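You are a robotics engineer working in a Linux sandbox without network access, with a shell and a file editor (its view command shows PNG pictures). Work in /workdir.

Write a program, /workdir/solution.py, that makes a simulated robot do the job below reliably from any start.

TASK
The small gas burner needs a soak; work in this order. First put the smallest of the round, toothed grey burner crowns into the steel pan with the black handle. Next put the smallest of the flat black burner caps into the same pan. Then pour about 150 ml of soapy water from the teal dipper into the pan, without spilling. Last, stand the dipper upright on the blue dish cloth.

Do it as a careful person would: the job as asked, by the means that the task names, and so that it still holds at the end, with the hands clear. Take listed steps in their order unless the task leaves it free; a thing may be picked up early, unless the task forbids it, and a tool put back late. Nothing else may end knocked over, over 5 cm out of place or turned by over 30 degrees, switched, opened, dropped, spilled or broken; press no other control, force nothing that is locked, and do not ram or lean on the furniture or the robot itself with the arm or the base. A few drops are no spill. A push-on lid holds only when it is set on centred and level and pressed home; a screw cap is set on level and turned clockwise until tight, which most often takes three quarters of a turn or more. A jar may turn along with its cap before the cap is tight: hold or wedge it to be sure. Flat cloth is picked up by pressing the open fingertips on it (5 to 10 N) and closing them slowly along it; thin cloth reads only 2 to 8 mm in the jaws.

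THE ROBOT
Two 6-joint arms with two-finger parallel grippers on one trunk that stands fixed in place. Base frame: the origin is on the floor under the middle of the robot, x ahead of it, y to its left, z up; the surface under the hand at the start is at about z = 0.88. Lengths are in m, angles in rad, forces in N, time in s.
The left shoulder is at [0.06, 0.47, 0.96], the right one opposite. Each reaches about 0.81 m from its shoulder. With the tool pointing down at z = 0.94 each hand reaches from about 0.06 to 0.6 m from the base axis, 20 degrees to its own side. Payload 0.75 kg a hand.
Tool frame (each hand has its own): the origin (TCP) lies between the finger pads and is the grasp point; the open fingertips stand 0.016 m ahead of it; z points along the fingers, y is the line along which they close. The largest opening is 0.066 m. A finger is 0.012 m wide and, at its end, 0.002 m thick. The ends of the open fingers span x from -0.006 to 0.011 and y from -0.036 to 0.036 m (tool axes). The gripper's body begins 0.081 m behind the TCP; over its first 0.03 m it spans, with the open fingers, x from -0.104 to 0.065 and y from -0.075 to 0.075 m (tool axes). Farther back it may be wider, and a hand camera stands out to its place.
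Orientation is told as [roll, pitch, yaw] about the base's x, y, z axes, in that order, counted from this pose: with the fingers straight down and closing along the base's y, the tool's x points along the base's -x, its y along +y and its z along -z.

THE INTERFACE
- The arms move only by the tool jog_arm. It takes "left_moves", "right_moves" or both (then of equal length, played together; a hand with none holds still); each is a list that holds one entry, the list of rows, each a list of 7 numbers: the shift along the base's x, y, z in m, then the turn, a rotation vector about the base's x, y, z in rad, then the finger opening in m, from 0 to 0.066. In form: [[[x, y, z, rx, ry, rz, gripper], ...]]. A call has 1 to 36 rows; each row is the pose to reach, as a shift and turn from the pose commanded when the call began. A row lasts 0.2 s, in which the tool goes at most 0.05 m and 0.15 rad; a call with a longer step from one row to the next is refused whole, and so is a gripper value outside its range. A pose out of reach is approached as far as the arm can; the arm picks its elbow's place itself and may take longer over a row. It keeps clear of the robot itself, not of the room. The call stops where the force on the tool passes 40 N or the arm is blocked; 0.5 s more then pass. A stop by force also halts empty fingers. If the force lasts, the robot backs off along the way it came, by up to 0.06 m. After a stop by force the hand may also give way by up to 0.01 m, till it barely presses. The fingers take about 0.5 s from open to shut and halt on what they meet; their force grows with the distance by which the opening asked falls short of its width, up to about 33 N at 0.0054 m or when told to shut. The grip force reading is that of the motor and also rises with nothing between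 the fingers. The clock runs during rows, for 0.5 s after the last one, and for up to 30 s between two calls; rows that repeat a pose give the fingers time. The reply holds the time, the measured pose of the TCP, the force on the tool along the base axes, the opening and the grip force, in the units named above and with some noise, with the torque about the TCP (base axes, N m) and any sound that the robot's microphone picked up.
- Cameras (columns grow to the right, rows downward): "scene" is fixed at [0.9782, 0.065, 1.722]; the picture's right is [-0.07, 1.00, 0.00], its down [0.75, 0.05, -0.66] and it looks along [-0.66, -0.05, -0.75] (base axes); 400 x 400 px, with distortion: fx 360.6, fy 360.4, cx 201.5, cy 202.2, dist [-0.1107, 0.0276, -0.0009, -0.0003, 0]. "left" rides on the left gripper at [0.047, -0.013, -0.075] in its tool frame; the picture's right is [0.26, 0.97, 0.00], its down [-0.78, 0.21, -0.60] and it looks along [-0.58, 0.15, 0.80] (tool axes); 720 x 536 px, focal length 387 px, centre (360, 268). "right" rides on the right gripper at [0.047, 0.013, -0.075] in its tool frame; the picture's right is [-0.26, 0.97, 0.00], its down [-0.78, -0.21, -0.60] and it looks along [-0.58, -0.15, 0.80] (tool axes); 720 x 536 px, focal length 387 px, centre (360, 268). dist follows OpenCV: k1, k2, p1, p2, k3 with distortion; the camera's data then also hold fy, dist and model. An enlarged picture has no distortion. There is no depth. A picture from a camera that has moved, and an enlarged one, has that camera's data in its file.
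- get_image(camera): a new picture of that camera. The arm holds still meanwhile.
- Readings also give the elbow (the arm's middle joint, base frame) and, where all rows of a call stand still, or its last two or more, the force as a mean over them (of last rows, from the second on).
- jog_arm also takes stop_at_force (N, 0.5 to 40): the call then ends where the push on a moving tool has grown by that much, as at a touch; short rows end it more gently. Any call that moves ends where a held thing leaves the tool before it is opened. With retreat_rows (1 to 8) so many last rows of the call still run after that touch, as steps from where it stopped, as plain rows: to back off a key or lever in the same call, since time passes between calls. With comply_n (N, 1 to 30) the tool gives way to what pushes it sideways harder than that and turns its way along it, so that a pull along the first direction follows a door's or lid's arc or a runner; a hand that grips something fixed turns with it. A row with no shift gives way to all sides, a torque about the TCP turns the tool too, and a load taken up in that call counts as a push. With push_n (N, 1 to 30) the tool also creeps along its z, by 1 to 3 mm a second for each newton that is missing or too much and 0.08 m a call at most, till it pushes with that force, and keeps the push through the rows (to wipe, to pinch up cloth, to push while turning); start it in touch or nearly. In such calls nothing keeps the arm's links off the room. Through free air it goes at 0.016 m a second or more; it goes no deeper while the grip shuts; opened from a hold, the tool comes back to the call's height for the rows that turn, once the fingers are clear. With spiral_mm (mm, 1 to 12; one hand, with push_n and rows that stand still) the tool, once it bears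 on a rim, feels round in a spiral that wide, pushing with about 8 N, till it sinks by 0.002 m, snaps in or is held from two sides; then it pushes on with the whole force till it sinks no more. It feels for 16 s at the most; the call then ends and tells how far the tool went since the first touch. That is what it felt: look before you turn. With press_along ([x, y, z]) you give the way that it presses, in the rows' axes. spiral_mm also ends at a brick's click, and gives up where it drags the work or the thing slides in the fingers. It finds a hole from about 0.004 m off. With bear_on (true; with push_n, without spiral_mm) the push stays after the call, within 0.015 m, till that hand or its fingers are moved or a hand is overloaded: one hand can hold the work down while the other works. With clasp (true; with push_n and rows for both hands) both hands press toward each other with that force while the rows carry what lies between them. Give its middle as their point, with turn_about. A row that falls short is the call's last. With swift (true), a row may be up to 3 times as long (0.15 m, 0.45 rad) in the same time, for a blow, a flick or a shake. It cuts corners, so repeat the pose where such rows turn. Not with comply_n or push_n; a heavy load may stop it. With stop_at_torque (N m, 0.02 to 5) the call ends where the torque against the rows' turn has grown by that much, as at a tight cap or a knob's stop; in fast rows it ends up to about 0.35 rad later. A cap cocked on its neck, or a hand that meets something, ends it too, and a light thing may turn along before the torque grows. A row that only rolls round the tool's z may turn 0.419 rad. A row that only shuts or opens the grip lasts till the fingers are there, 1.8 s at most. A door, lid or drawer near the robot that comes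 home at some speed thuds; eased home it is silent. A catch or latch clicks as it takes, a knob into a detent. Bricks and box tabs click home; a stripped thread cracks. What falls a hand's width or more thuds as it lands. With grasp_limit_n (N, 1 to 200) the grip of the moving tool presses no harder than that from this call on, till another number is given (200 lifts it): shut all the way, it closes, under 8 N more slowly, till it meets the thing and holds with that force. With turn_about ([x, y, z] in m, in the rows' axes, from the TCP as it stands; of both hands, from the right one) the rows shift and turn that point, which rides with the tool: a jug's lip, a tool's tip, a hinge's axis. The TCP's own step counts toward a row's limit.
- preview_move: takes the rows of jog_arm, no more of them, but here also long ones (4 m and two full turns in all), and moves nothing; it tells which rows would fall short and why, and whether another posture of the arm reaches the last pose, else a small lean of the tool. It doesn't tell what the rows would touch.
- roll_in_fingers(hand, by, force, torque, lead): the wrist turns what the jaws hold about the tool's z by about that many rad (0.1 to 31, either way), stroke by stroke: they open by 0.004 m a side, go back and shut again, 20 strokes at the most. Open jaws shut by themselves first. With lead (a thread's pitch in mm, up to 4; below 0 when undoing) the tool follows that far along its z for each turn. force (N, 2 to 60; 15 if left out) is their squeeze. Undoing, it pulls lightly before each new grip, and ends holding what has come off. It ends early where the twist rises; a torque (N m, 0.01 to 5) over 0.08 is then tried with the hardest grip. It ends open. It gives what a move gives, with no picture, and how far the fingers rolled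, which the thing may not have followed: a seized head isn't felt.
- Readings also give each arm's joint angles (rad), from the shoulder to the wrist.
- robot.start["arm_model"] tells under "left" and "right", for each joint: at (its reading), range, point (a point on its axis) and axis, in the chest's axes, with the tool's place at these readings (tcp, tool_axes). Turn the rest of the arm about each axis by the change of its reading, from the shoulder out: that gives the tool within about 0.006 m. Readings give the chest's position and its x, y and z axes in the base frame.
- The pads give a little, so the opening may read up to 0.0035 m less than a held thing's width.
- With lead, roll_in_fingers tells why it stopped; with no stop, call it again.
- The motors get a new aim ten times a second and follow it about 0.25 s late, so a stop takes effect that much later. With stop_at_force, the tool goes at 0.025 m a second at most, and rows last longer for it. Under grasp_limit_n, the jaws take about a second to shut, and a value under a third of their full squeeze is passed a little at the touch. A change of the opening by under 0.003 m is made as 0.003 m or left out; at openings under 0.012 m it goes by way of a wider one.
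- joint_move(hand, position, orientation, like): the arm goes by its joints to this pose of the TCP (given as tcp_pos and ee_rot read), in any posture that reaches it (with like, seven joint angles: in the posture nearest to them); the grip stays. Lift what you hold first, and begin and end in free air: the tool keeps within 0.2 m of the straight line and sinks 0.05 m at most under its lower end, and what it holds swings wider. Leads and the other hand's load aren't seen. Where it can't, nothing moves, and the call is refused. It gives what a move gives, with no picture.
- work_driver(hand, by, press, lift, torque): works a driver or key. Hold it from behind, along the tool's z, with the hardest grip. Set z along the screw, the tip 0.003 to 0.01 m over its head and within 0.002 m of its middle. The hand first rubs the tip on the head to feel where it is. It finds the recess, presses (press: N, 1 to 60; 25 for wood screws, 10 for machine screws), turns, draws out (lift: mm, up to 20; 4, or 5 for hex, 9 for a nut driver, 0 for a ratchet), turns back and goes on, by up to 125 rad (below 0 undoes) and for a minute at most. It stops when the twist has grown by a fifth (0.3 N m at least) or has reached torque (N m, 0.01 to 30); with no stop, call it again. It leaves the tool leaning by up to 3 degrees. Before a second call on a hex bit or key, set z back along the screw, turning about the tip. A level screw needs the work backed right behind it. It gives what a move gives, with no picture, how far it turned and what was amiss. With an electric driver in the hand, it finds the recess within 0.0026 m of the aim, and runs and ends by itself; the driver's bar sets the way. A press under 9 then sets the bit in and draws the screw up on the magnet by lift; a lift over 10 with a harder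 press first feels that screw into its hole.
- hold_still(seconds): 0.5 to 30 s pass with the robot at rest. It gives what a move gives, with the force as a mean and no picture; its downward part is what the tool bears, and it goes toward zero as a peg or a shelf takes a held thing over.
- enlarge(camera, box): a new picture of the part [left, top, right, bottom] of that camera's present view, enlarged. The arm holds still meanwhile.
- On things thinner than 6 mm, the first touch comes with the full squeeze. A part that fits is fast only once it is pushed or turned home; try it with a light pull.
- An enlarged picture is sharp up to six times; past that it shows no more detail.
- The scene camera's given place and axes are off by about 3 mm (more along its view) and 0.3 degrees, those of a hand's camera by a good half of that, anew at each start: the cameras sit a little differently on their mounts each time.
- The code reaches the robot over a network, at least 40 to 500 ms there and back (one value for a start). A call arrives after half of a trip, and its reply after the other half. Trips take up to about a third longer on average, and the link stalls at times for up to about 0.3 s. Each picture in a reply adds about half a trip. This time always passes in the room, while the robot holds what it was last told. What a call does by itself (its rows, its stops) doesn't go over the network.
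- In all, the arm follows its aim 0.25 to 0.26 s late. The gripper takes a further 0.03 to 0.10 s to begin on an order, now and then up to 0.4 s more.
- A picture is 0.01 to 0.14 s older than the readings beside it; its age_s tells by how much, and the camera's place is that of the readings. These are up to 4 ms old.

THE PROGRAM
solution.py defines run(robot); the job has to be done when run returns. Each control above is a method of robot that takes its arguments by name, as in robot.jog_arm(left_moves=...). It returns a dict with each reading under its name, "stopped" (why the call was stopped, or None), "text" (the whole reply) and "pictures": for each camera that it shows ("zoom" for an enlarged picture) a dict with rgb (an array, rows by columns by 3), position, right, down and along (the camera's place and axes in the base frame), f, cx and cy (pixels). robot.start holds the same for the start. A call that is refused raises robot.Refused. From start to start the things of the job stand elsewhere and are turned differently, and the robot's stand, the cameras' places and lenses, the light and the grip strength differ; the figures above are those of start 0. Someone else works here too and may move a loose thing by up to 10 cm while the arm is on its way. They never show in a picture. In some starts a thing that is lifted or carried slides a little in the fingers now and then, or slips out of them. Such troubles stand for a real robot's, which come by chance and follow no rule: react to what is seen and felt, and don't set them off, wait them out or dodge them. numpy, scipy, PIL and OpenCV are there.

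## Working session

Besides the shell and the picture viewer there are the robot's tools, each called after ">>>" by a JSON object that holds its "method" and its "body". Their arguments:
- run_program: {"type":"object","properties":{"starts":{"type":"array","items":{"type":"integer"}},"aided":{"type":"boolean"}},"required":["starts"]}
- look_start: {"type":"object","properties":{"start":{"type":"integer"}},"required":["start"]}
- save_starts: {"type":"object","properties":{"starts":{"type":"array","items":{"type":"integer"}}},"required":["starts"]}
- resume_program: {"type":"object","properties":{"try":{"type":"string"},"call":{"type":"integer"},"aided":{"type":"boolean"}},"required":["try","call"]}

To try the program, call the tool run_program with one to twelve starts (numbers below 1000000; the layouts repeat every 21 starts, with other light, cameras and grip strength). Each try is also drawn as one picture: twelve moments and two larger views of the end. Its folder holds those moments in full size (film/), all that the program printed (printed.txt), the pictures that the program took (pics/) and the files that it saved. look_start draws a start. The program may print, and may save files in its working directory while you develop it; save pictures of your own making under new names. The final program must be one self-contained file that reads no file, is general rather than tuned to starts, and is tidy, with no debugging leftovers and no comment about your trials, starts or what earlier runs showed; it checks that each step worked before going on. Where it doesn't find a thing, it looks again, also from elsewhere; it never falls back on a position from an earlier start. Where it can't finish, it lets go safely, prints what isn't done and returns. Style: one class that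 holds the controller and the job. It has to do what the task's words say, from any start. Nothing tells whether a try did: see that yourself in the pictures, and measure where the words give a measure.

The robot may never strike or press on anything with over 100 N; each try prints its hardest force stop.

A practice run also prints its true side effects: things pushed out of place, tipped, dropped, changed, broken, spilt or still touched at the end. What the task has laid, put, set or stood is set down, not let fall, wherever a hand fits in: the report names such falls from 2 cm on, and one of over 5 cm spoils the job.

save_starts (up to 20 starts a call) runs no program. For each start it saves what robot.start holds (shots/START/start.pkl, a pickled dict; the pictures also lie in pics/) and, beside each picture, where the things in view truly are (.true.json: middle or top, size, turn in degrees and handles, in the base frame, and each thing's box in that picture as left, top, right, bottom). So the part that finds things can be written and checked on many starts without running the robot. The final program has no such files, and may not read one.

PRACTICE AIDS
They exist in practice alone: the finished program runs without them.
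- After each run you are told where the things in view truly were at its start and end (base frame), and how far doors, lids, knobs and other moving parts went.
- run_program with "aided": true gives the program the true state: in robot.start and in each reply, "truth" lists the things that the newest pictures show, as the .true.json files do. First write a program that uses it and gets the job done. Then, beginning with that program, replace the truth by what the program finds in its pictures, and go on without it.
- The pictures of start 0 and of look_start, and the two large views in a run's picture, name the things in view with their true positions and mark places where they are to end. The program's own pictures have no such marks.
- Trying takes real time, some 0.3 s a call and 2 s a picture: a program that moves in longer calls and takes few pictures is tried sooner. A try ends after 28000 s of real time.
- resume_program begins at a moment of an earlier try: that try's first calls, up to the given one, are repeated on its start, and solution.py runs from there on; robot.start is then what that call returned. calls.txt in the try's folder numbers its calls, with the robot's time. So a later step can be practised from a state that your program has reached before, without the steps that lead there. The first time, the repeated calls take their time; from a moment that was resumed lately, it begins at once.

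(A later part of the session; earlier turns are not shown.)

```bash
cd /workdir; sed -n 960,1480p solution.py
```

```text
        points = apply(frames, self.load())
        return np.minimum(np.maximum(self.clearance(points), self.clearance(points, in_pan=True)),
                          self.clearance(apply(frames, PALM)))

    def low_way(self, goal, skim=SKIM_HEIGHT):
        """Joint angles that turn the hand and take it to the goal, with its part no higher than the things
        in the way demand, for a part that slips should not fall far. Also returns how many of them stay low."""
        arm, end = self.right, solve(self.right, goal)[0]
        if np.isnan(end).any():
            raise RuntimeError('the right arm does not reach there')
        stops = [arm.angles, np.r_[arm.angles[:5], end[5]], end]
        frames = true_tool(arm, np.vstack([np.linspace(a, b, 25) for a, b in zip(stops, stops[1:])]))
        frames[:, 2, 3] += TABLE - apply(frames, self.load())[..., 2].min(1)
        heights = np.arange(skim, 0.14, 0.005)[:, None]
        tight = self.room_for_load(pose(heights * UP)[:, None] @ frames) < 0.017
        heights = maximum_filter1d(np.maximum(tight * (heights + 0.005), skim).max(0), 5)
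        path = np.vstack([solve(arm, pose(heights[:, None] * UP) @ frames), end])
        reached = margin(arm, path) > -0.02
        return continuous(arm.angles[5], path[reached]), np.argmax(np.r_[heights, 1][reached] > skim + 0.012)

    def plan_propping(self):
        """The tool's frames before and at the place where the cap in the hand stands on its edge against the pan's
        outer wall, or None if the hand cannot bring it there."""
        arm, pan, pitch = self.right, origin(self.places['pan']), np.arcsin(self.hold[0, 2])
        tilted = pose(rotation=turn([0, max(pitch - PROPPED_TILT, -0.8), 0]) @ TOOL_DOWN)
        cap = apply(tilted @ self.hold, CAP.parts[0][0])
        tilted[:3, 3] = -PAN.outside - 0.002 - cap[:, 0].max(), 0, -cap[:, 2].min()
        sides = np.arange(-8, 9) * 0.2
        around = pose(np.r_[pan[:2], TABLE], turn((bearing(arm.points[1], pan) + sides[:, None]) * UP))
        frames = np.stack([around @ pose((-0.04, 0, 0.015)) @ tilted, around @ tilted], 1)
        angles = solve(arm, frames).reshape(-1, 2, 6)
        reach, room = margin(arm, angles).min(1), self.clearance(apply(frames, PALM)).min(1)
        good = (reach > 0.08) & (room > 0.01) & (pitch > 0.3)
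        score = 5 * np.minimum(reach, 0.3) + 30 * np.minimum(room, 0.025) - 0.2 * np.abs(sides)
        score += np.minimum(angles[:, 1, 4], BENT_WRIST) - 5 * norm(origin(frames[:, 0] - self.tool(arm)), axis=1)
        return frames[np.argmax(np.where(good, score, -np.inf))] if good.any() else None

    def take_deeper(self):
        """The flat cap comes off the table by the very fingertips. To hold it safely over the pan's rim,
        the hand props it against the pan and takes it anew, unless it will not stay standing there.
        A cap that slips out so near the wall mostly stays standing too, and is taken from there."""
        arm, taken, frames = self.right, self.right.taken, self.plan_propping()
        if frames is None or self.toppled > 1:
            return
        before, propped = frames
        place, away = propped @ self.hold, origin(before) - origin(propped)
        deep = propped @ pose(origin(self.hold @ pose(UP * CAP.height)) - DEEP_HOLD)
        self.follow(arm, self.low_way(before, 0.015)[0], 1.2)
        self.check_place(PAN, 0.006)
        self.toppled += 1
        with suppress(RuntimeError):
            self.move(arm, pose(0.2 * away) @ propped, 0.4, 0.002)
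            self.move(arm, propped, 0.3, 0.0015)
        for opening in (CAP.release, OPEN, OPEN):
            self.places['cap'] = standing(origin(place))
            self.grip(arm, opening)
            self.move(arm, deep, 0.3, 0.002)
            self.grasp(arm, CAP, place)
            with suppress(RuntimeError):
                self.move(arm, pose(0.1 * away + UP * 0.015) @ deep, 0.5)
                self.move(arm, pose(UP * 0.008) @ before, 0.6)
            if arm.holding:
                arm.taken, self.toppled = taken, 0
                return
        raise RuntimeError('the cap keeps slipping out of the hand')

    def plan_setting(self):
        """The tool's frame for letting a part go low in the pan. The crown goes in the middle and the cap is leant
        on it, so that the water gets under both. The hand leans, so that its widening fingers pass the rim."""
        arm, pan = self.right, origin(self.places['pan']) * [1, 1, 0]
        outward = bearing(arm.points[1], pan)
        spins, leans, _ = block(outward + np.arange(-11, 12) * np.pi / 12, np.arange(10) * 0.075, 0).T
        rotations = turn((spins[:, None] + np.pi) * UP) @ turn(leans[:, None] * [0, 1, 0]) @ TOOL_DOWN
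        turned = pose(-rotations @ origin(self.hold) * [1, 1, 0], rotations)
        turned[:, 2, 3] = TABLE + PAN.floor - apply(turned, self.load())[..., 2].min(1)
        offsets, heights, _ = block(np.arange(9) * 0.004, (0.003, 0.008, 0.014, 0.021), 0).T
        spots = offsets[:, None, None] * heading(spins) + heights[:, None, None] * UP
        frames = (pose(pan + spots) @ turned).reshape(-1, 4, 4)
        parts = frames @ self.hold
        stretch = norm(apply(frames @ inv(arm.tool), arm.points[4:5])[:, 0] - arm.points[1], axis=1)
        score = 3 * np.minimum(self.room_for_load(frames), 0.002) - np.maximum(stretch - EASY_REACH, 0)
        score += 0.03 * parts[:, 2, 2] - parts[:, 2, 3] - 0.1 * stretch
        if 'crown' in self.places:
            score -= 2 * np.abs(norm((origin(parts) - origin(self.places['crown']))[:, :2], axis=1) - LEANING)
        else:
            score -= 0.4 * norm((origin(parts) - pan)[:, :2], axis=1)
        for batch in np.array_split(frames[np.argsort(-score)], 40):
            reach = np.minimum(margin(arm, solve(arm, batch)), margin(arm, solve(arm, self.over_pan(batch))))
            if reach.max() > 0.08:
                return batch[np.argmax(reach > 0.08)]
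        raise RuntimeError('the hand cannot get into the pan')

    def over_pan(self, setting):
        return pose(UP * 0.1 + 0.03 * heading(bearing(origin(self.places['pan']), self.right.points[1]))) @ setting

    def set_in_pan(self, kind):
        """Carries the part up to the pan, over its rim and down into it, and lets it go there."""
        arm, setting = self.right, self.plan_setting()
        to_middle = (origin(self.places['pan']) - origin(setting @ self.hold)) * [1, 1, 0]
        path, low = self.low_way(pose(0.7 * to_middle + UP * 0.02) @ setting)
        self.follow(arm, path[:max(low, 1)], 1.4)
        if kind is CAP and abs(arm.gap - arm.first_gap) > 0.002:
            raise RuntimeError('the cap has slid in the hand')
        self.check_place(PAN, 0.006)
        self.follow(arm, path[low:])
        self.move(arm, pose(UP * 0.015) @ setting, 0.5, 0.002)
        self.move(arm, setting, 0.3, 0.003)
        if self.tool(arm)[2, 3] - setting[2, 3] > 0.018:
            raise RuntimeError(f'the {kind.name} does not get down into the pan')
        self.places[kind.name] = standing(origin(self.tool(arm) @ self.hold), height=TABLE + PAN.floor)
        self.grip(arm, kind.release)
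        self.move(arm, self.over_pan(setting), 0.4)

    def put_back(self):
        """Sets the part in the right hand down where it was taken from."""
        arm, place = self.right, self.right.taken @ inv(self.hold)
        place[2, 3] += TABLE - apply(place, self.load())[:, 2].min()
        self.follow(arm, self.low_way(pose(UP * SKIM_HEIGHT) @ place)[0])
        self.move(arm, pose(UP * 0.002) @ place, 0.3)
        self.places[arm.holding.name] = arm.taken
        self.grip(arm, OPEN)

    def lies_in_pan(self, kind):
        """Looks into the pan for the part, from another side if need be."""
        arm, expected = self.right, self.places.pop(kind.name, None)
        self.grip(arm, OPEN)
        for twist in TWISTS:
            if self.look_down(PAN, twist):
                view, pan, spread = self.hand_view(arm), self.places['pan'], (0.01, 0.01, 0.008, 0.15, 0.15, 0.05)
                look_through(view, apply(pan, rings((PAN.inside - 0.002, PAN.top))))
                frame = self.spot(view, kind, origin(pan), 0.045, spread, 0.8 * kind.hand_share, TABLE + PAN.floor)
                if frame is not None and self.in_pan(origin(frame), kind):
                    seen = standing(origin(frame), height=TABLE + PAN.floor)
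                    self.places[kind.name] = seen if expected is None or apart(expected, seen) > 0.008 else expected
                    return True
        return False

    def put_in_pan(self, kind):
        if self.right.holding is not kind:
            if kind.name not in self.places and self.lies_in_pan(kind):
                return
            self.pick(kind)
            if kind is CAP:
                self.take_deeper()
        self.set_in_pan(kind)
        if not self.lies_in_pan(kind):
            raise RuntimeError(f'the {kind.name} is not to be seen in the pan')

    # -------------------------------------------------------------- the dipper

    def ease(self, places):
        """How readily the hand takes and lifts the dipper at each of the places; below zero it cannot."""
        arm, grips = self.left, places @ HANDLE_GRIP
        reach = np.minimum(margin(arm, solve(arm, grips)), margin(arm, solve(arm, pose(UP * SKIM_HEIGHT) @ grips)))
        hand = apply(grips, HAND)
        room, depth = self.clearance(hand, ignore=['dipper', 'crown', 'cap']), np.maximum(places[:, 0, 3], BARE_DEPTH)
        return np.minimum(reach - 0.03, 10 * np.minimum(room - 0.005, depth + 0.03 - hand[..., 0].max(-1)))

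    def plan_swing(self):
        """A grip on the handle from above, and the least turn and shift on the table that make the dipper easy
        to take. The latter are given as changes of its frame."""
        arm, place, share = self.left, self.places['dipper'], np.linspace(0, 1, 12)[:, None]
        inward = heading(bearing(origin(place), arm.points[1]) - yaw_of(place))
        spins, pulls, _ = block(np.arange(-8, 9) * 0.3, (0, 0.03, 0.06), 0).T
        ways = np.array([pose(share * pull * inward, turn(share * spin * UP)) for spin, pull in zip(spins, pulls)])
        body = apply(place @ ways, DIPPER_BODY)
        score = 10 * np.minimum(self.ease(place @ ways[:, -1]), 0.2) - 0.3 * np.abs(spins) - 5 * pulls
        score += 100 * np.minimum(self.clearance(body, ignore=['dipper', 'crown', 'cap']).min(1), 0.012)
        score -= 100 * np.maximum(body[..., 0].max((1, 2)) - max(body[0, 0, :, 0].max(), BARE_DEPTH), 0)
        score -= 100 * np.maximum(TABLE_EDGE + 0.05 - origin(place @ ways[:, -1])[:, 0], 0)
        way = ways[np.argmax(score)]
        flips, leans, _ = block((0, np.pi), np.arange(-4, 5) * 0.1, 0).T
        grips = pose(SWING_GRIP, turn(leans[:, None] * [0, 1, 0]) @ turn(flips[:, None] * UP) @ TOOL_DOWN)
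        frames = np.concatenate([[pose(UP * 0.06) @ place], place @ way]) @ grips[:, None]
        angles = solve(arm, frames).reshape(len(grips), -1, 6)
        reach = margin(arm, continuous(angles[:, :1, 5], angles)).min(1)
        best = np.argmax(np.minimum(reach, 0.25) - 0.2 * np.abs(leans))
        if reach[best] < 0:
            raise RuntimeError('the hand cannot get at the dipper')
        return grips[best], way

    def swing_dipper(self):
        """Turns a dipper whose handle points an awkward way, without lifting it."""
        arm, (grip, way) = self.left, self.plan_swing()
        self.close_in(arm, DIPPER, lambda place, back: pose(UP * back) @ place @ grip, (0.06, 0.035))
        place = self.places['dipper']
        self.move(arm, place @ grip, 0.4, 0.002)
        self.grip(arm, 0)
        try:
            if abs(arm.gap - DIPPER.gap) < 0.009:
                self.follow(arm, continuous(arm.angles[5], solve(arm, pose(UP * 0.001) @ place @ way @ grip)), 0.3)
        finally:
            self.grip(arm, OPEN)
        self.places['dipper'] = place @ way[-1]
        self.lift(arm, UP * np.array([[0.06], [0.04]]), 0.5)
        self.find(DIPPER)

    def take_dipper(self):
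        """Takes the dipper by its handle and lifts it just off the table."""
        arm = self.left

        def aim(place, back):
            return self.before(arm, place @ HANDLE_GRIP, back)

        self.park(self.right)
        self.grip(arm, OPEN)
        self.find(PAN)
        self.find(DIPPER)
        if len(arm.sights) < 3:
            self.learn_arm(arm, DIPPER, 0.17)
        if self.ease(self.places['dipper'][None])[0] < 0:
            self.swing_dipper()
        self.close_in(arm, DIPPER, aim, (0.13, 0.085))
        place = self.places['dipper']
        for back in (0.045, 0.0):
            self.move(arm, aim(place, back), 0.4, 0.002)
            self.check_place(DIPPER, 0.012)
        self.grasp(arm, DIPPER, self.places['dipper'])
        self.watch_dipper()
        inward = heading(bearing(origin(self.tool(arm)), arm.points[1]))
        self.lift(arm, UP * 0.028 + np.arange(4)[:, None] * 0.015 * inward, 0.15, 0.006)
        self.hold = self.hold @ pose(GRIPPED, turn([0, -0.06, 0])) @ pose(-GRIPPED)
        self.watch_dipper()

    def dipper(self):
        return self.tool(self.left) @ self.hold

    def watch_dipper(self):
        """Sees how the dipper hangs in the hand. Returns the picture, or None if it does not show that."""
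        expected = self.dipper()
        view = self.zoom(apply(expected, np.array([[0.02, 0, 0.055]]))[0], 0.115)
        for slip in sorted(block(0, np.arange(-1, 5) * -0.1, (-0.08, 0, 0.08)), key=norm):
            guess = expected @ pose(BEARING, turn(slip)) @ pose(-BEARING)
            frame, share = fit(view, DIPPER, guess, (0.004, 0.004, 0.004, 0.06, 0.06, 0.04), 0.008, GRIPPED)
            if share > 0.28:
                self.hold = inv(self.tool(self.left)) @ frame
                return view
        return None

    def dipper_load(self):
        """Points of the dipper and of the hand that holds it, in the dipper's frame."""
        return np.vstack([DIPPER_BODY, apply(inv(self.hold), HAND[::3])])

    def room_for(self, frames):
        """The left arm's joint angles with the dipper at the frames, and how far it then stays from the pan."""
        angles = solve(self.left, frames @ inv(self.hold)).reshape(*frames.shape[:-2], 6)
        return angles, self.clearance(apply(frames, self.dipper_load()), ignore=['crown', 'cap'])

    def bring(self, frames, speed):
        """Takes the dipper through the frames, and rights it if the fingers tell that it has slid meanwhile."""
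        arm, gap = self.left, self.left.gap
        self.follow(arm, continuous(arm.angles[5], solve(arm, frames @ inv(self.hold))), speed)
        if abs(arm.gap - gap) > 0.0015:
            self.steady(frames[-1])

    def steady(self, frame, within=0.003):
        """Brings the dipper itself to a frame near by, however it now hangs in the hand."""
        self.watch_dipper()
        self.move(self.left, frame @ inv(self.hold), 0.3, within)

    def raised(self, frames, first, last):
        """Lifts ways of the dipper off the table, from the first height to the last one, and between them no higher
        than the things in the way demand, for a dipper that slips should not fall far."""
        points, heights = apply(frames, self.dipper_load()), np.full(frames.shape[:2], TABLE + SKIM_HEIGHT)
        for height in np.arange(TABLE + SKIM_HEIGHT, CARRY_HEIGHT, 0.008):
            tight = self.clearance(points + UP * height, ignore=['crown', 'cap']) < 0.012
            heights[tight] = height + 0.008
        depths = points[..., 0].max(-1)
        heights[(depths > BARE_DEPTH) & (depths > depths[:, :1] + 0.003)] = CARRY_HEIGHT
        heights = maximum_filter1d(heights, 3)
        heights = np.c_[np.full(len(heights), first), heights, np.full(len(heights), last)]
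        heights = np.minimum(np.maximum.accumulate(heights, 1), np.maximum.accumulate(heights[:, ::-1], 1)[:, ::-1])
        return pose(heights[:, 1:, None] * UP) @ np.concatenate([frames, frames[:, -1:]], 1)

    def plan_carry(self, goal):
        """The level dipper's frames on a short, low way to the goal that the wrist can follow, or None."""
        arm, now = self.left, self.dipper()
        start, share = np.r_[origin(now)[:2], 0, yaw_of(now)], np.linspace(0, 1, 15)[1:, None]
        ways, spin = [], wrap(yaw_of(goal) - yaw_of(now))
        for spin in (spin, spin - 2 * np.pi * np.sign(spin)):
            end = np.r_[origin(goal)[:2], 0, start[3] + spin]
            for x, gone, turned in block((-0.1, -0.05, 0, 0.05), (0, 0.25, 0.5), (0, 0.25, 0.5, 0.75, 1)):
                stops = [start, start + (end - start) * [gone, gone, 0, turned] + [x, 0, 0, 0], end]
                ways.append(np.vstack([start] + [a + share * (b - a) for a, b in zip(stops, stops[1:])]))
        ways = np.array(ways)
        frames = pose(ways[..., :3], turn(ways[..., 3].reshape(-1, 1) * UP).reshape(*ways.shape[:2], 3, 3))
        frames = self.raised(frames, now[2, 3], goal[2, 3])
        angles, room = self.room_for(frames)
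        reach, bend = margin(arm, continuous(arm.angles[5], angles)), np.nan_to_num(angles[..., 2])
        score = 10 * np.minimum(reach, 0.12) + 60 * np.minimum(room, 0.012) + np.minimum(bend, 1)
        score += 10 * np.minimum(frames[..., 0, 3], TABLE_EDGE + 0.06)
        steps = norm(np.diff(apply(frames, DIPPER_BODY[::16]), axis=1), axis=-1).max(-1)
        effort = (steps * (1 + 30 * (frames[:, 1:, 2, 3] - TABLE - SKIM_HEIGHT))).sum(1)
        best = np.argmax(score.min(1) + score.mean(1) - effort)
        return frames[best] if reach[best].min() > -0.02 and room[best].min() > 0 else None

    def carry(self, goal):
        """Carries the dipper to the goal in legs, seeing between them that the hold and the way are still good."""
        self.check_hold()
        frames = self.plan_carry(goal)
        if frames is None:
            self.rest_dipper()
            raise RuntimeError('there is no way to carry the dipper')
        heights = frames[:, 2, 3]
        low, risen = np.argmax(heights > heights[0] + 0.01), np.argmax(heights > heights.max() - 0.01) + 1
        for leg in np.split(frames, [low // 2, low, risen, (risen + len(frames)) // 2]):
            if len(leg) and norm(leg[-1] - self.dipper()) > 0.01:
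                self.check_place(PAN, 0.012)
                self.bring(leg, 0.6)
                self.watch_dipper()
                self.check_hold()
                if apply(self.dipper(), DIPPER_BOWL)[:, 2].min() < leg[-1, 2, 3] - 0.008:
                    self.steady(leg[-1])

    def check_hold(self):
        """Sets the dipper down, to be taken anew, if it is near the table and has slid far toward the fingertips."""
        if self.left.gap > self.left.first_gap + 0.003 and self.dipper()[2, 3] < TABLE + 0.04 and self.rest_dipper():
            raise RuntimeError('the dipper slid in the hand')

    def rest_dipper(self):
        """Sets the dipper down right where it is. False if there is no room for it on the table."""
        place = standing(origin(self.dipper()), yaw_of(self.dipper()))
        room = self.room_for(place[None])[1][0] > 0.003 and TABLE_EDGE + 0.03 < place[0, 3] < BARE_DEPTH
        if room:
            self.set_down(place)
        return room

    def pouring(self, azimuth, tilts):
        """The dipper's frames with its foot just over the pan, tilted to its spout."""
        tilts = np.atleast_1d(tilts)
        heights = TABLE + PAN.top + np.interp(tilts, (0, DRY_TILT), (0.02, 0.012))
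        feet = origin(self.places['pan']) * [1, 1, 0] - FOOT_BEHIND * heading(azimuth) + heights[:, None] * UP
        return pose(feet, turn(UP * (azimuth + np.pi / 2)) @ turn(tilts[:, None] * [1, 0, 0])) @ pose(-DIPPER_FOOT)

    def plan_pour(self):
        """The direction to pour in: free of the pan's handle, easy on the arm and open to the scene camera."""
        azimuths = np.radians(np.arange(-40, 111, 10))
        angles, room = self.room_for(np.array([self.pouring(azimuth, np.arange(7) * 0.11) for azimuth in azimuths]))
        camera = bearing(origin(self.places['pan']), origin(self.scene.frame))
        score = 10 * np.minimum(margin(self.left, angles), 0.2) + 200 * np.minimum(room, 0.008)
        score = (score + 3 * np.minimum(np.nan_to_num(angles[..., 2]), 1.35)).min(1)
        score += 1.5 * np.minimum(np.abs(wrap(azimuths + np.pi / 2 - camera)), 1.0) - 0.1 * np.abs(azimuths - 0.4)
        for poor in self.poor_azimuths:
            score -= np.abs(azimuths - poor) < 0.3
        return azimuths[np.argmax(score)]

    def hover(self, azimuth):
        """Holds the dipper level over the pan, and sees that the pan is still there."""
        level = self.pouring(azimuth, 0)[0]
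        if apart(self.dipper(), level) > 0.02:
            self.carry(level)
        self.steady(level)
        self.check_place(PAN, 0.006)

    def gauge(self, azimuth):
        """Millilitres in the level dipper, read from the water's edge on its far wall."""
        for _ in range(3):
            self.wait(2.0)
            view = self.watch_dipper()
            if view is not None:
                line = water_line(view, self.dipper())
                if np.isfinite(line).sum() >= 12:
                    return water_below(0, UP * np.nanpercentile(line, 30))
        self.poor_azimuths.append(azimuth)
        raise RuntimeError('the water in the dipper is not to be seen')

    def tilt_for(self, kept):
        """The tilt at which so many millilitres stay in the dipper."""
        tilts = np.linspace(1.3, 0.05, 126)
        return np.interp(kept - self.held_back, [water_below(tilt, DIPPER_LIP) for tilt in tilts], tilts)

    def tip(self, azimuth, dry, tilt):
        """Tips the dipper to the tilt, slowly from where it is still `dry`, lets it run off and rights it."""
        self.bring(self.pouring(azimuth, np.linspace(0, dry, 8)), 0.5)
        self.steady(self.pouring(azimuth, dry)[0])
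        self.check_place(PAN, 0.006)
        self.bring(self.pouring(azimuth, np.linspace(dry, tilt, 8)), 0.1)
        self.wait(6.0)
        self.watch_dipper()
        self.tipped = max(self.tipped, np.arcsin(self.dipper()[2, 1]))
        self.bring(self.pouring(azimuth, np.linspace(tilt, dry, 8)), 0.5)
        self.wait(2.0)
        self.bring(self.pouring(azimuth, np.linspace(dry, 0, 8)), 0.5)

    def pour(self):
        """Pours a little less than is wanted, measures what has left the dipper and makes up the rest."""
        if not self.left.holding:
            self.take_dipper()
        else:
            self.find(PAN)
        azimuth = self.plan_pour()
        for _ in range(5):
            self.hover(azimuth)
            water = self.gauge(azimuth)
            self.full = self.full or water
            self.poured = self.full - water
            if self.poured > WANTED_ML - 14:
                return
            if self.tipped:
                self.held_back = np.clip(water - water_below(self.tipped, DIPPER_LIP), HELD_BACK - 50, HELD_BACK + 50)
            tilt = self.tilt_for(self.full - WANTED_ML + 3)
            self.tip(azimuth, max(self.tilt_for(water) - 0.08, DRY_TILT), tilt)
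        self.poor_azimuths.append(azimuth)
        raise RuntimeError('the water does not run as it should')

    def plan_standing(self):
        """The dipper's frame on the cloth, near its middle, where the arm reaches it well and clear of the pan."""
        x, y, yaws = block((-0.03, 0), (-0.03, -0.015, 0, 0.015, 0.03), np.radians(np.arange(120, 241, 10))).T
        frames = pose(self.cloth + np.c_[x, y, 0 * x], turn(yaws[:, None] * UP))
        angles, room = self.room_for(frames[:, None] @ pose(np.array([0, 0.05, 0.12])[:, None] * UP))
        score = 2 * np.minimum(margin(self.left, angles), 0.6).min(1) + 100 * np.minimum(room, 0.025).min(1)
        return frames[np.argmax(score - 0.3 * np.abs(yaws - 2.6) - 20 * np.hypot(x, y))]

    def set_down(self, goal):
        """Lowers the dipper from just over the goal till it stands, and lets it go."""
        arm = self.left

        def lower(height, speed, within=None):
            self.move(arm, self.before(arm, pose(UP * height) @ goal @ inv(self.hold), 0), speed, within)
            self.watch_dipper()

        self.watch_dipper()
        for height in (0.02, 0.006):
            lower(height, 0.3, 0.004)
        for _ in range(2):
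            with suppress(RuntimeError):
                lower(-0.001, 0.12)
            if self.dipper()[2, 3] < TABLE + 0.005:
                break
        self.places['dipper'] = standing(origin(self.dipper()), yaw_of(self.dipper()))
        self.grip(arm, OPEN)
        self.withdraw(arm)

    def stands_on_cloth(self):
        self.park(self.left)
        self.find(DIPPER)
        self.see_cloth(self.overview())
        return np.abs(self.cloth - origin(self.places['dipper'])).max() < 0.045

    def stand_dipper(self):
        if not self.left.holding:
            if self.stands_on_cloth():
                return
            self.take_dipper()
        self.see_cloth(self.overview())
        cloth, goal = self.cloth, self.plan_standing()
        self.carry(pose(UP * 0.05) @ goal)
        self.see_cloth(self.overview())
        if norm(self.cloth - cloth) > 0.025:
            raise RuntimeError('the cloth is not where it was')
        self.set_down(goal)
        if not self.stands_on_cloth():
            raise RuntimeError('the dipper does not stand on the cloth')

    # -------------------------------------------------------------- the job

    def survey(self):
        """Finds the things of the job and learns how the right arm's readings err."""
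        self.find(DIPPER)
        self.range_scene()
        for kind in (DIPPER, PAN, CAP, CROWN):
            self.find(kind)
        self.find_cloth()
        self.learn_arm(self.right, CAP, 0.15)
        self.confirm(PAN)

    def draw_back(self):
        """Frees the right hand and takes both hands out of the way."""
        if self.right.holding:
            self.put_back()
        for arm in (self.right, self.left):
            self.withdraw(arm)
            self.park(arm)

    def persist(self, step):
        """Does a step. Where it goes wrong, the hands draw back and it begins anew from what is then seen."""
        for tries_left in reversed(range(TRIES)):
            try:
                return step()
            except (RuntimeError, self.robot.Refused) as trouble:
                if not tries_left:
                    raise
                print(f'Trying again: {trouble}.')
            with suppress(RuntimeError, self.robot.Refused):
                self.draw_back()

    def let_go(self):
        """Puts what the hands hold back where it was taken from, and takes them clear."""
        if self.left.holding:
            self.carry(pose(UP * 0.04) @ self.left.taken)
            self.set_down(self.left.taken)
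        self.draw_back()

    def run(self):
        steps = [('find the things', self.survey),
                 ('put the crown into the pan', lambda: self.put_in_pan(CROWN)),
                 ('put the cap into the pan', lambda: self.put_in_pan(CAP)),
                 ('pour the water', self.pour),
                 ('stand the dipper on the cloth', self.stand_dipper)]
        try:
            while steps:
                self.persist(steps[0][1])
                del steps[0]
            print(f'Done; about {self.poured:.0f} ml were poured.')
        except (RuntimeError, self.robot.Refused) as trouble:
            with suppress(RuntimeError, self.robot.Refused):
                self.persist(self.let_go)
            left_over = ', '.join(name for name, _ in steps)
            print(f'Gave up, as {trouble}; {self.poured:.0f} ml were poured. Not done: {left_over}.')


def run(robot):
    Soak(robot).run()
```

```bash
cd /workdir/runs; for r in 045 047 050 053 059 067; do echo -n "$r: "; for d in ${r}_start*; do v=$(grep -o 'about [0-9]* ml' $d/printed.txt | grep -o '[0-9]*'); n=$(grep -c 'hold_still.*6\.0' $d/calls.txt); echo -n "$v/$n "; done; echo; done; grep -m3 hold_still 067_start260/calls.txt; ls /workdir/dev | head -100; ls /workdir/*.md /workdir/dev/*.md 2>/dev/null
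```

```text
045: 139/0 145/0 143/0 140/0 137/0 161/0 138/0 143/0 137/0 141/0 142/0 153/0 
047: 150/0 136/0 145/0 158/0 154/0 148/0 156/0 147/0 164/0 159/0 157/0 141/0 
050: 138/0 139/0 136/0 159/0 140/0 162/0 143/0 138/0 161/0 145/0 /0 148/0 
053: 152/0 154/0 155/0 154/0 156/0 141/0 150/0 138/0 164/0 138/0 156/0 155/0 
059: 136/0 144/0 155/0 /0 /0 143/0 /0 140/0 146/0 139/0 148/0 140/0 
067: 153/0 137/0 143/0 139/0 139/0 148/0 139/0 156/0 138/0 162/0 147/0 137/0 
162 345.0 s hold_still
170 368.3 s hold_still
173 374.1 s hold_still
base.py
capd.py
caphold.py
capt.py
chk_scene.py
creep.py
crop.py
dbg.py
ed.py
ends.py
ends2.py
exp1.py
exp10.py
exp11.py
exp12.py
exp13.py
exp14.py
exp15.py
exp2.py
exp3.py
exp4.py
exp5.py
exp6.py
exp7.py
exp8.py
exp9.py
exp_parts.py
exp_pour.py
fix1.py
fix10.py
fix11.py
fix12.py
fix13.py
fix14.py
fix15.py
fix16.py
fix17.py
fix18.py
fix19.py
fix2.py
fix20.py
fix21.py
fix22.py
fix23.py
fix24.py
fix25.py
fix26.py
fix27.py
fix28.py
fix29.py
fix3.py
fix30.py
fix31.py
fix32.py
fix33.py
fix34.py
fix35.py
fix36.py
fix4.py
fix5.py
fix6.py
fix7.py
fix8.py
fix9.py
geo.py
gshow.py
harness.py
inpan.py
jumps.py
kin.py
lagstat.py
main.py
main_036.py
main_045.py
main_047.py
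main_050.py
main_053.py
main_055.py
main_059.py
main_067.py
main_regrip.py
main_v1.py
main_v2.py
main_v3.py
main_v4.py
main_v5.py
main_v6.py
main_v7.py
main_v8.py
mont.py
off.py
p_head.py
panset.py
pics.py
raw.py
shape.py
show.py
sim.py
slide.py
stub.py
```

```bash
cd /workdir/runs; for r in 045 047 050 053 059 067; do echo -n "$r: "; for d in ${r}_start*; do v=$(grep -o 'about [0-9]* ml' $d/printed.txt | grep -o '[0-9]*'); n=$(grep -c 'hold_still' $d/calls.txt); echo -n "$v/$n "; done; echo; done; cd /workdir/dev; ls | tail -20; grep -l -i 'ml' exp*.py; cat harness.py
```

```text
045: 139/4 145/4 143/4 140/4 137/7 161/7 138/7 143/4 137/4 141/7 142/4 153/4 
047: 150/4 136/4 145/7 158/7 154/7 148/7 156/4 147/7 164/4 159/4 157/7 141/4 
050: 138/10 139/4 136/7 159/4 140/4 162/7 143/4 138/4 161/7 145/4 /0 148/4 
053: 152/7 154/7 155/4 154/4 156/4 141/4 150/4 138/4 164/4 138/4 156/7 155/7 
059: 136/7 144/4 155/7 /0 /0 143/7 /0 140/4 146/4 139/7 148/4 140/4 
067: 153/7 137/4 143/7 139/4 139/7 148/7 139/7 156/7 138/4 162/4 147/4 137/4 
t65.py
t66.py
t67.py
t68.py
t69.py
t7.py
t70.py
t71.py
t72.py
t73.py
t74.py
t75.py
t8.py
t80.py
t81.py
t82.py
t83.py
t84.py
t9.py
tr.sh


# ======== debug harness (practice only) ========
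import pickle, time, traceback, functools
np.set_printoptions(precision=4, suppress=True, linewidth=200)
def lean_of(frame): return np.arccos(np.clip(abs(frame[2, 2]), 0, 1))
LOG=[]; TRUTH={}; OUT=[]
def say(*a): OUT.append(' '.join(str(x) for x in a))
def true_place(name):
    key={'pan':'milk pan','dipper':'water dipper','cap':'small burner cap','crown':'small burner crown','cloth':'dish cloth'}[name]
    t=TRUTH.get(key)
    if t is None: return np.full(3,np.nan)
    if name in('pan','dipper'):
        p=np.array(t['handles'][0])-{'pan':.16,'dipper':.135}[name]*heading(np.radians(t['yaw'])); p[2]=t['foot_top_z'][0]; return p
    return np.r_[t['centre'][:2],t.get('foot_top_z',[.88])[0]]
class Spy:
    def __init__(s,r):
        s.r=r; s.start=r.start; s.Refused=r.Refused; s.t=0; s.add('start',{},r.start)
    def add(s,n,k,o):
        for t in o.get('truth',[]): TRUTH[t['name']]=t
        s.t=o.get('time_s',s.t)
        o=dict(o); o['pictures']={c:{**p,'rgb':None,'jpg':cv2.imencode('.png' if c=='zoom' else '.jpg',p['rgb'],[cv2.IMWRITE_JPEG_QUALITY,95])[1]} for c,p in o.get('pictures',{}).items()}
        LOG.append((n,k,o))
        x=[l for l in o.get('text','').split('\n') if not l.startswith(('left_','right_','time','chest','taken')) and 'joints allow' not in l and 'times;' not in l and l]
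        if n!='start' and (x or o.get('stopped')): say('   >>',len(LOG)-1,o.get('stopped'),x)
    def __getattr__(s,n):
        def f(**k):
            o=getattr(s.r,n)(**k); s.add(n,k,o); return o
        return f
def brief(x):
    if isinstance(x,Record): return getattr(x,'name','view')
    if isinstance(x,np.ndarray) and x.shape==(4,4): return f'<{origin(x)} y{np.degrees(yaw_of(x)):.0f} l{np.degrees(lean_of(x)):.1f}>'
    if isinstance(x,np.ndarray): return str(x) if x.size<8 else '[..]'
    if isinstance(x,float): return f'{x:.4g}'
    if callable(x) or isinstance(x,(list,tuple)): return '.'
    return str(x)
DEPTH=[0]; STATE=[]
def trace(name,extra=None):
    if not hasattr(Soak,name): return
    f=getattr(Soak,name)
    @functools.wraps(f)
    def g(s,*a,**k):
        DEPTH[0]+=1; n0=len(LOG); c=time.process_time()
        try: r=f(s,*a,**k)
        except RuntimeError as e:
            say(' '*(DEPTH[0]-1)+f'[{n0}-{len(LOG)-1} t{s.robot.t:.0f}] {name}({", ".join(map(brief,a))}) !! {e}'); raise
        finally: DEPTH[0]-=1
        say(' '*DEPTH[0]+f'[{n0}-{len(LOG)-1} t{s.robot.t:.0f} c{time.process_time()-c:.1f}] {name}({", ".join(map(brief,a))}) -> {brief(r)}',extra(s,r,*a) if extra else '')
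        return r
    setattr(Soak,name,g)
def err(s,kind):
    return f'err {((origin(s.places[kind.name])-true_place(kind.name))*1000).round(1)} yaw {np.degrees(yaw_of(s.places[kind.name])):.1f}' if kind.name in s.places else ''
def moved(s,r,arm,frame,*a):
    t=s.tool(arm); return f'miss {((origin(t)-origin(frame))*1000).round(1)} {np.degrees(turn_vector(t[:3,:3]@frame[:3,:3].T)).round(1)} F {LOG[-1][2].get(arm.name+"_force")} m {margin(arm,arm.angles):.2f}'
trace('move',moved); trace('travel',moved)
trace('grip',lambda s,r,arm,*a:f'gap {arm.gap} F {LOG[-1][2].get(arm.name+"_force")} z {s.tool(arm)[2,3]:.4f}')
trace('look_for',lambda s,r,k,*a:err(s,k))
trace('sight',lambda s,r,arm,k,*a:err(s,k)+f' dq {np.degrees(arm.offsets).round(1)} T {(arm.shift*1000).round(1)} m {(arm.mount_shift*1000).round(1)}')
trace('lies_in_pan',lambda s,r,k:err(s,k)+f' true rel {((true_place(k.name)-true_place("pan"))*1000).round(1)} tilt {TRUTH.get("small burner "+k.name,{}).get("tilt")} pan {true_place("pan")}')
def held(s,*a):
    t=TRUTH.get('water dipper',{}); d=s.dipper(); H=apply(d,np.array([[.135,0,.082]]))[0]
    if 'handles' not in t: return f'D {brief(d)} gap {s.left.gap}'
    return f"D {brief(d)} tiltxy {np.degrees(np.arcsin(d[2,:2])).round(1)} true tilt {t.get('tilt')} yaw {t.get('yaw')} foot {t.get('foot_top_z')} low {apply(d,DIPPER_BODY)[:,2].min():.4f} dH {((H-t['handles'][0])*1000).round(1)} gap {s.left.gap}"
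for n in ['watch_dipper','carry','bring']: trace(n,held)
for n in ['plan_pinch','plan_propping','take_deeper','plan_setting','pick','set_in_pan','take_dipper','pour','stand_dipper','set_down','plan_pour','plan_standing','find','survey','put_in_pan','hover']: trace(n)
trace('see_cloth',lambda s,r,*a:f'{s.cloth} true {true_place("cloth")}'); trace('find_cloth'); trace('look_down'); trace('confirm'); trace('stands_on_cloth')
trace('tip',lambda s,*a:f'tipped {np.degrees(s.tipped):.2f}')
trace('gauge',lambda s,r,*a:f'poured {(s.full or r)-r:.0f} held_back {r-water_below(s.tipped,DIPPER_LIP):.0f}')
trace('range_scene',lambda s,r:f'{s.scene_shift}')
JOGS=[]
_jog=Soak.jog
def jog(s,arm,path):
    b=(arm.angles.copy(),arm.asked.copy(),arm.slack.copy()); r=_jog(s,arm,path)
    JOGS.append((len(LOG)-1,arm.name,getattr(arm.holding,'name',None),*b,np.array(path),arm.angles.copy(),arm.asked.copy(),arm.slack.copy())); return r
Soak.jog=jog
_fit=fit
def fit(view,kind,frame,*a):
    r=_fit(view,kind,frame,*a)
    say(' '*DEPTH[0]+f' . fit {kind.name} pic {len(LOG)-1} {brief(r[0])} share {r[1]:.2f}')
    STATE.append((len(LOG)-1,kind.name,view.frame.copy(),frame,r[0],r[1]))
    return r
def run(robot):
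    spy=Spy(robot); s=None
    try:
        s=Soak(spy); (experiment if 'experiment' in globals() else Soak.run)(s)
    except Exception: say(traceback.format_exc()); print(traceback.format_exc()[-300:])
    finally:
        if s is not None and 'pan' in s.places and 'experiment' not in globals(): s.zoom(origin(s.places['pan'])+UP*.03,.09); STATE.append((len(LOG)-1,'end',s.scene_shift,s.places))
        open('trace.txt','w').write('\n'.join(OUT)+'\n')
        pickle.dump(LOG,open('log.pkl','wb')); pickle.dump(STATE,open('fits.pkl','wb')); pickle.dump(JOGS,open('jogs.pkl','wb'))
trace('check_place'); trace('put_back'); trace('draw_back')
trace('low_way',lambda s,r,*a:f'low {r[1]} of {len(r[0])}')
def followed(s,r,arm,path,*a):
    t=s.tool(arm); e=true_tool(arm,path[-1])[0]
    return f'at {origin(t)} miss {((origin(t)-origin(e))*1000).round(1)} q3 {arm.angles[2]:.2f} gap {arm.gap}'

_follow=Soak.follow
def follow(s,arm,path,*a):
    n0=len(LOG); r=_follow(s,arm,path,*a)
    if arm is s.right and arm.holding: say(' '*DEPTH[0]+f'[{n0}-{len(LOG)-1} t{s.robot.t:.0f}] follow',followed(s,r,arm,path))
    return r
Soak.follow=follow
trace('take_over')
trace('lean_of_crown')
```

>>> {"method": "run_program", "body": {"starts": [272,273,274,275,276,277,278,279,280,281,282,283], "aided": false}}

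```text
start 272: the program ran to its end; ended at 471 s after 223 calls; force stops 0; side effects: none; picture: runs/068_start272/film.png
truly, at the start (base frame, m): small burner crown middle [0.426, -0.32, 0.89], turned 123.0 degrees; milk pan middle [0.482, -0.081, 0.929], turned 3.0 degrees; small burner cap middle [0.403, -0.22, 0.882], turned -134.0 degrees; water dipper middle [0.427, 0.167, 0.925], turned -93.0 degrees; dish cloth middle [0.628, 0.113, 0.881], its own corners [[0.521, 0.21, 0.881], [0.529, 0.013, 0.881], [0.728, 0.02, 0.881], [0.72, 0.217, 0.881]], 100% lying open; washing up bowl middle [0.685, 0.505, 0.955], turned 0.0 degrees
truly, at the end (base frame, m): milk pan middle [0.483, -0.074, 0.929], turned 0.0 degrees; water dipper middle [0.576, 0.154, 0.926], turned 151.0 degrees; dish cloth middle [0.629, 0.112, 0.881], its own corners [[0.523, 0.209, 0.881], [0.53, 0.013, 0.881], [0.728, 0.019, 0.881], [0.721, 0.216, 0.881]], 100% lying open
Trying again: the pan is not where it was.
Done; about 167 ml were poured.

start 273: the program ran to its end; ended at 729 s after 335 calls; force stops 0; side effects: none; picture: runs/068_start273/film.png
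truly, at the start (base frame, m): small burner crown middle [0.314, -0.317, 0.89], turned 63.0 degrees; milk pan middle [0.342, -0.009, 0.929], turned -171.0 degrees; small burner cap middle [0.344, -0.175, 0.882], turned -70.0 degrees; water dipper middle [0.38, 0.265, 0.925], turned 96.0 degrees; dish cloth middle [0.628, 0.113, 0.881], its own corners [[0.521, 0.209, 0.881], [0.529, 0.013, 0.881], [0.728, 0.02, 0.881], [0.72, 0.217, 0.881]], 100% lying open
truly, at the end (base frame, m): small burner crown middle [0.42, 0.007, 0.897], turned -77.0 degrees; milk pan middle [0.344, -0.007, 0.929], turned -169.0 degrees; water dipper middle [0.577, 0.151, 0.926], turned 149.0 degrees; dish cloth middle [0.628, 0.113, 0.881], its own corners [[0.522, 0.209, 0.881], [0.529, 0.012, 0.881], [0.728, 0.019, 0.881], [0.72, 0.217, 0.881]], 100% lying open
truly, parts that move: top drawer slides from 0 (shut) to 475 (open) mm: 0 at the start, 0 to 0 on the way, 0 at the end
Trying again: the fingers missed the cap.
Trying again: the cap slipped out of the hand.
Trying again: the cap slipped out of the hand.
Trying again: the fingers missed the cap.
Done; about 169 ml were poured.

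start 274: the program ran to its end; ended at 389 s after 188 calls; force stops 0; side effects: none; picture: runs/068_start274/film.png
truly, at the start (base frame, m): small burner crown middle [0.343, -0.26, 0.89], turned -119.0 degrees; milk pan middle [0.515, -0.064, 0.929], turned 0.0 degrees; small burner cap middle [0.465, -0.196, 0.882], turned 151.0 degrees; water dipper middle [0.33, 0.219, 0.925], turned -104.0 degrees; dish cloth middle [0.628, 0.113, 0.881], its own corners [[0.521, 0.209, 0.881], [0.529, 0.013, 0.881], [0.728, 0.02, 0.881], [0.72, 0.217, 0.881]], 100% lying open
truly, at the end (base frame, m): milk pan middle [0.515, -0.062, 0.929], turned -3.0 degrees; small burner cap middle [0.46, -0.025, 0.896], turned 85.0 degrees; water dipper middle [0.578, 0.15, 0.926], turned 150.0 degrees; dish cloth middle [0.629, 0.112, 0.881], its own corners [[0.524, 0.21, 0.881], [0.53, 0.013, 0.881], [0.728, 0.018, 0.881], [0.722, 0.216, 0.881]], 100% lying open
truly, parts that move: top drawer slides from 0 (shut) to 475 (open) mm: 0 at the start, 0 to 0 on the way, 0 at the end
Done; about 142 ml were poured.

start 275: the program ran to its end; ended at 397 s after 214 calls; force stops 0; side effects: none; picture: runs/068_start275/film.png
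truly, at the start (base frame, m): small burner crown middle [0.28, -0.223, 0.89], turned -93.0 degrees; milk pan middle [0.515, -0.063, 0.929], turned 0.0 degrees; small burner cap middle [0.443, -0.236, 0.882], turned 179.0 degrees; water dipper middle [0.322, 0.261, 0.925], turned 97.0 degrees; dish cloth middle [0.628, 0.113, 0.881], its own corners [[0.521, 0.21, 0.881], [0.529, 0.013, 0.881], [0.728, 0.02, 0.881], [0.72, 0.217, 0.881]], 100% lying open; washing up bowl middle [0.685, 0.505, 0.955], turned 0.0 degrees
truly, at the end (base frame, m): small burner crown middle [0.441, -0.054, 0.897], turned 103.0 degrees; milk pan middle [0.516, -0.062, 0.929], turned 0.0 degrees; water dipper middle [0.575, 0.152, 0.926], turned 150.0 degrees; dish cloth middle [0.628, 0.113, 0.881], its own corners [[0.521, 0.209, 0.881], [0.529, 0.013, 0.881], [0.728, 0.02, 0.881], [0.72, 0.217, 0.881]], 100% lying open
truly, parts that move: top drawer slides from 0 (shut) to 475 (open) mm: 0 at the start, 0 to 0 on the way, 0 at the end
Trying again: the cap is not where it was.
Done; about 136 ml were poured.

start 276: the program ran to its end; ended at 378 s after 189 calls; force stops 0; side effects: none; picture: runs/068_start276/film.png
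truly, at the start (base frame, m): small burner crown middle [0.26, -0.129, 0.89], turned -133.0 degrees; milk pan middle [0.515, -0.063, 0.929], turned 0.0 degrees; small burner cap middle [0.392, -0.267, 0.882], turned -164.0 degrees; water dipper middle [0.322, 0.182, 0.925], turned -98.0 degrees; dish cloth middle [0.628, 0.113, 0.881], its own corners [[0.521, 0.21, 0.881], [0.529, 0.013, 0.881], [0.728, 0.02, 0.881], [0.72, 0.217, 0.881]], 100% lying open; washing up bowl middle [0.685, 0.505, 0.955], turned 0.0 degrees
truly, at the end (base frame, m): small burner crown middle [0.443, -0.057, 0.897], turned 17.0 degrees; milk pan middle [0.515, -0.062, 0.929], turned -1.0 degrees; small burner cap middle [0.471, -0.042, 0.897], turned 64.0 degrees; water dipper middle [0.574, 0.155, 0.926], turned 152.0 degrees; dish cloth middle [0.628, 0.113, 0.881], its own corners [[0.521, 0.21, 0.881], [0.529, 0.013, 0.881], [0.728, 0.02, 0.881], [0.72, 0.217, 0.881]], 100% lying open
truly, parts that move: top drawer slides from 0 (shut) to 475 (open) mm: 0 at the start, 0 to 0 on the way, 0 at the end
Done; about 138 ml were poured.

start 277: the program ran to its end; ended at 469 s after 208 calls; force stops 0; side effects: none; picture: runs/068_start277/film.png
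truly, at the start (base frame, m): small burner crown middle [0.473, -0.207, 0.89], turned -62.0 degrees; milk pan middle [0.353, -0.044, 0.929], turned -170.0 degrees; small burner cap middle [0.4, -0.295, 0.882], turned 19.0 degrees; water dipper middle [0.362, 0.16, 0.925], turned -177.0 degrees; dish cloth middle [0.628, 0.113, 0.881], its own corners [[0.521, 0.209, 0.881], [0.529, 0.013, 0.881], [0.728, 0.02, 0.881], [0.72, 0.217, 0.881]], 100% lying open
truly, at the end (base frame, m): small burner crown middle [0.428, -0.036, 0.897], turned 169.0 degrees; milk pan middle [0.353, -0.044, 0.929], turned -170.0 degrees; water dipper middle [0.578, 0.153, 0.926], turned 149.0 degrees; dish cloth middle [0.628, 0.113, 0.881], its own corners [[0.521, 0.209, 0.881], [0.529, 0.013, 0.881], [0.728, 0.02, 0.881], [0.72, 0.217, 0.881]], 100% lying open
truly, parts that move: top drawer slides from 0 (shut) to 475 (open) mm: 0 at the start, 0 to 0 on the way, 0 at the end
Done; about 156 ml were poured.

start 278: the program ran to its end; ended at 408 s after 215 calls; force stops 0; side effects: cap small was dropped, not set down; small burner cap was let fall 8 cm into its place; picture: runs/068_start278/film.png
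truly, at the start (base frame, m): small burner crown middle [0.282, -0.1, 0.89], turned 178.0 degrees; milk pan middle [0.515, -0.064, 0.929], turned 0.0 degrees; small burner cap middle [0.402, -0.304, 0.882], turned -47.0 degrees; water dipper middle [0.316, 0.274, 0.925], turned 77.0 degrees; dish cloth middle [0.628, 0.113, 0.881], its own corners [[0.521, 0.209, 0.881], [0.529, 0.013, 0.881], [0.728, 0.02, 0.881], [0.72, 0.217, 0.881]], 100% lying open
truly, at the end (base frame, m): small burner crown middle [0.446, -0.041, 0.897], turned -76.0 degrees; milk pan middle [0.516, -0.061, 0.929], turned -1.0 degrees; small burner cap middle [0.421, -0.066, 0.896], turned 165.0 degrees; water dipper middle [0.573, 0.152, 0.926], turned 150.0 degrees; dish cloth middle [0.628, 0.113, 0.881], its own corners [[0.522, 0.209, 0.881], [0.529, 0.013, 0.881], [0.728, 0.019, 0.881], [0.72, 0.216, 0.881]], 100% lying open
truly, parts that move: top drawer slides from 0 (shut) to 475 (open) mm: 0 at the start, 0 to 0 on the way, 0 at the end
Trying again: the cap slipped out of the hand.
Done; about 158 ml were poured.

start 279: the program ran to its end; ended at 452 s after 229 calls; force stops 0; side effects: none; picture: runs/068_start279/film.png
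truly, at the start (base frame, m): small burner crown middle [0.343, -0.082, 0.89], turned -143.0 degrees; milk pan middle [0.515, 0.037, 0.929], turned 0.0 degrees; small burner cap middle [0.479, -0.231, 0.882], turned 126.0 degrees; water dipper middle [0.347, 0.298, 0.925], turned -11.0 degrees; dish cloth middle [0.628, 0.213, 0.881], its own corners [[0.521, 0.31, 0.881], [0.529, 0.113, 0.881], [0.728, 0.12, 0.881], [0.72, 0.317, 0.881]], 100% lying open; wok burner ring middle [0.615, -0.428, 0.883], turned -90.0 degrees
truly, at the end (base frame, m): milk pan middle [0.515, 0.038, 0.929], turned -1.0 degrees; water dipper middle [0.574, 0.247, 0.926], turned 156.0 degrees; dish cloth middle [0.628, 0.213, 0.881], its own corners [[0.522, 0.31, 0.881], [0.529, 0.113, 0.881], [0.727, 0.12, 0.881], [0.72, 0.317, 0.881]], 100% lying open
truly, parts that move: top drawer slides from 0 (shut) to 475 (open) mm: 0 at the start, 0 to 0 on the way, 0 at the end
Trying again: the crown is not where it was.
Done; about 164 ml were poured.

start 280: the program ran to its end; ended at 417 s after 204 calls; force stops 0; side effects: none; picture: runs/068_start280/film.png
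truly, at the start (base frame, m): small burner crown middle [0.27, -0.095, 0.89], turned -129.0 degrees; milk pan middle [0.515, -0.014, 0.929], turned 0.0 degrees; small burner cap middle [0.417, -0.239, 0.882], turned -70.0 degrees; water dipper middle [0.361, 0.408, 0.925], turned 92.0 degrees; dish cloth middle [0.628, 0.163, 0.881], its own corners [[0.521, 0.259, 0.881], [0.529, 0.063, 0.881], [0.728, 0.07, 0.881], [0.72, 0.267, 0.881]], 100% lying open
truly, at the end (base frame, m): milk pan middle [0.515, -0.013, 0.929], turned 0.0 degrees; water dipper middle [0.578, 0.202, 0.926], turned 150.0 degrees; dish cloth middle [0.628, 0.163, 0.881], its own corners [[0.522, 0.259, 0.881], [0.529, 0.063, 0.881], [0.728, 0.07, 0.881], [0.72, 0.267, 0.881]], 100% lying open
truly, parts that move: top drawer slides from 0 (shut) to 475 (open) mm: 0 at the start, 0 to 0 on the way, 0 at the end
Trying again: the crown is not where it was.
Done; about 141 ml were poured.

start 281: the program ran to its end; ended at 423 s after 197 calls; force stops 0; side effects: none; picture: runs/068_start281/film.png
truly, at the start (base frame, m): small burner crown middle [0.444, -0.205, 0.89], turned -164.0 degrees; milk pan middle [0.515, -0.064, 0.929], turned 0.0 degrees; small burner cap middle [0.489, -0.292, 0.882], turned 93.0 degrees; water dipper middle [0.383, 0.244, 0.925], turned 110.0 degrees; dish cloth middle [0.628, 0.113, 0.881], its own corners [[0.521, 0.209, 0.881], [0.529, 0.013, 0.881], [0.728, 0.02, 0.881], [0.72, 0.217, 0.881]], 100% lying open; washing up bowl middle [0.685, 0.505, 0.955], turned 0.0 degrees
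truly, at the end (base frame, m): small burner crown middle [0.432, -0.06, 0.897], turned 135.0 degrees; milk pan middle [0.514, -0.062, 0.929], turned -3.0 degrees; water dipper middle [0.573, 0.149, 0.926], turned 152.0 degrees; dish cloth middle [0.628, 0.114, 0.881], its own corners [[0.522, 0.21, 0.881], [0.53, 0.013, 0.881], [0.728, 0.02, 0.881], [0.72, 0.217, 0.881]], 100% lying open
truly, parts that move: top drawer slides from 0 (shut) to 475 (open) mm: 0 at the start, 0 to 0 on the way, 0 at the end
Done; about 139 ml were poured.

start 282: the program ran to its end; ended at 362 s after 184 calls; force stops 0; side effects: none; picture: runs/068_start282/film.png
truly, at the start (base frame, m): small burner crown middle [0.306, -0.136, 0.89], turned 51.0 degrees; milk pan middle [0.515, -0.063, 0.929], turned 0.0 degrees; small burner cap middle [0.442, -0.204, 0.882], turned 135.0 degrees; water dipper middle [0.351, 0.172, 0.925], turned 173.0 degrees; dish cloth middle [0.628, 0.113, 0.881], its own corners [[0.521, 0.21, 0.881], [0.529, 0.013, 0.881], [0.728, 0.02, 0.881], [0.72, 0.217, 0.881]], 100% lying open; washing up bowl middle [0.685, 0.505, 0.955], turned 0.0 degrees
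truly, at the end (base frame, m): small burner crown middle [0.438, -0.065, 0.897], turned 103.0 degrees; milk pan middle [0.515, -0.063, 0.929], turned 0.0 degrees; water dipper middle [0.578, 0.149, 0.926], turned 150.0 degrees; dish cloth middle [0.628, 0.111, 0.881], its own corners [[0.523, 0.209, 0.881], [0.529, 0.012, 0.881], [0.727, 0.017, 0.881], [0.721, 0.214, 0.881]], 100% lying open
Done; about 143 ml were poured.

start 283: the program ran to its end; ended at 368 s after 187 calls; force stops 0; side effects: none; picture: runs/068_start283/film.png
truly, at the start (base frame, m): small burner crown middle [0.321, -0.123, 0.89], turned -122.0 degrees; milk pan middle [0.515, -0.063, 0.929], turned 0.0 degrees; small burner cap middle [0.334, -0.273, 0.882], turned -5.0 degrees; water dipper middle [0.333, 0.126, 0.925], turned 180.0 degrees; dish cloth middle [0.628, 0.113, 0.881], its own corners [[0.521, 0.21, 0.881], [0.529, 0.013, 0.881], [0.728, 0.02, 0.881], [0.72, 0.217, 0.881]], 100% lying open; washing up bowl middle [0.685, 0.505, 0.955], turned 0.0 degrees
truly, at the end (base frame, m): milk pan middle [0.515, -0.063, 0.929], turned 0.0 degrees; water dipper middle [0.575, 0.151, 0.926], turned 150.0 degrees; dish cloth middle [0.628, 0.112, 0.881], its own corners [[0.522, 0.209, 0.881], [0.53, 0.012, 0.881], [0.729, 0.019, 0.881], [0.72, 0.217, 0.881]], 100% lying open
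Done; about 141 ml were poured.
```

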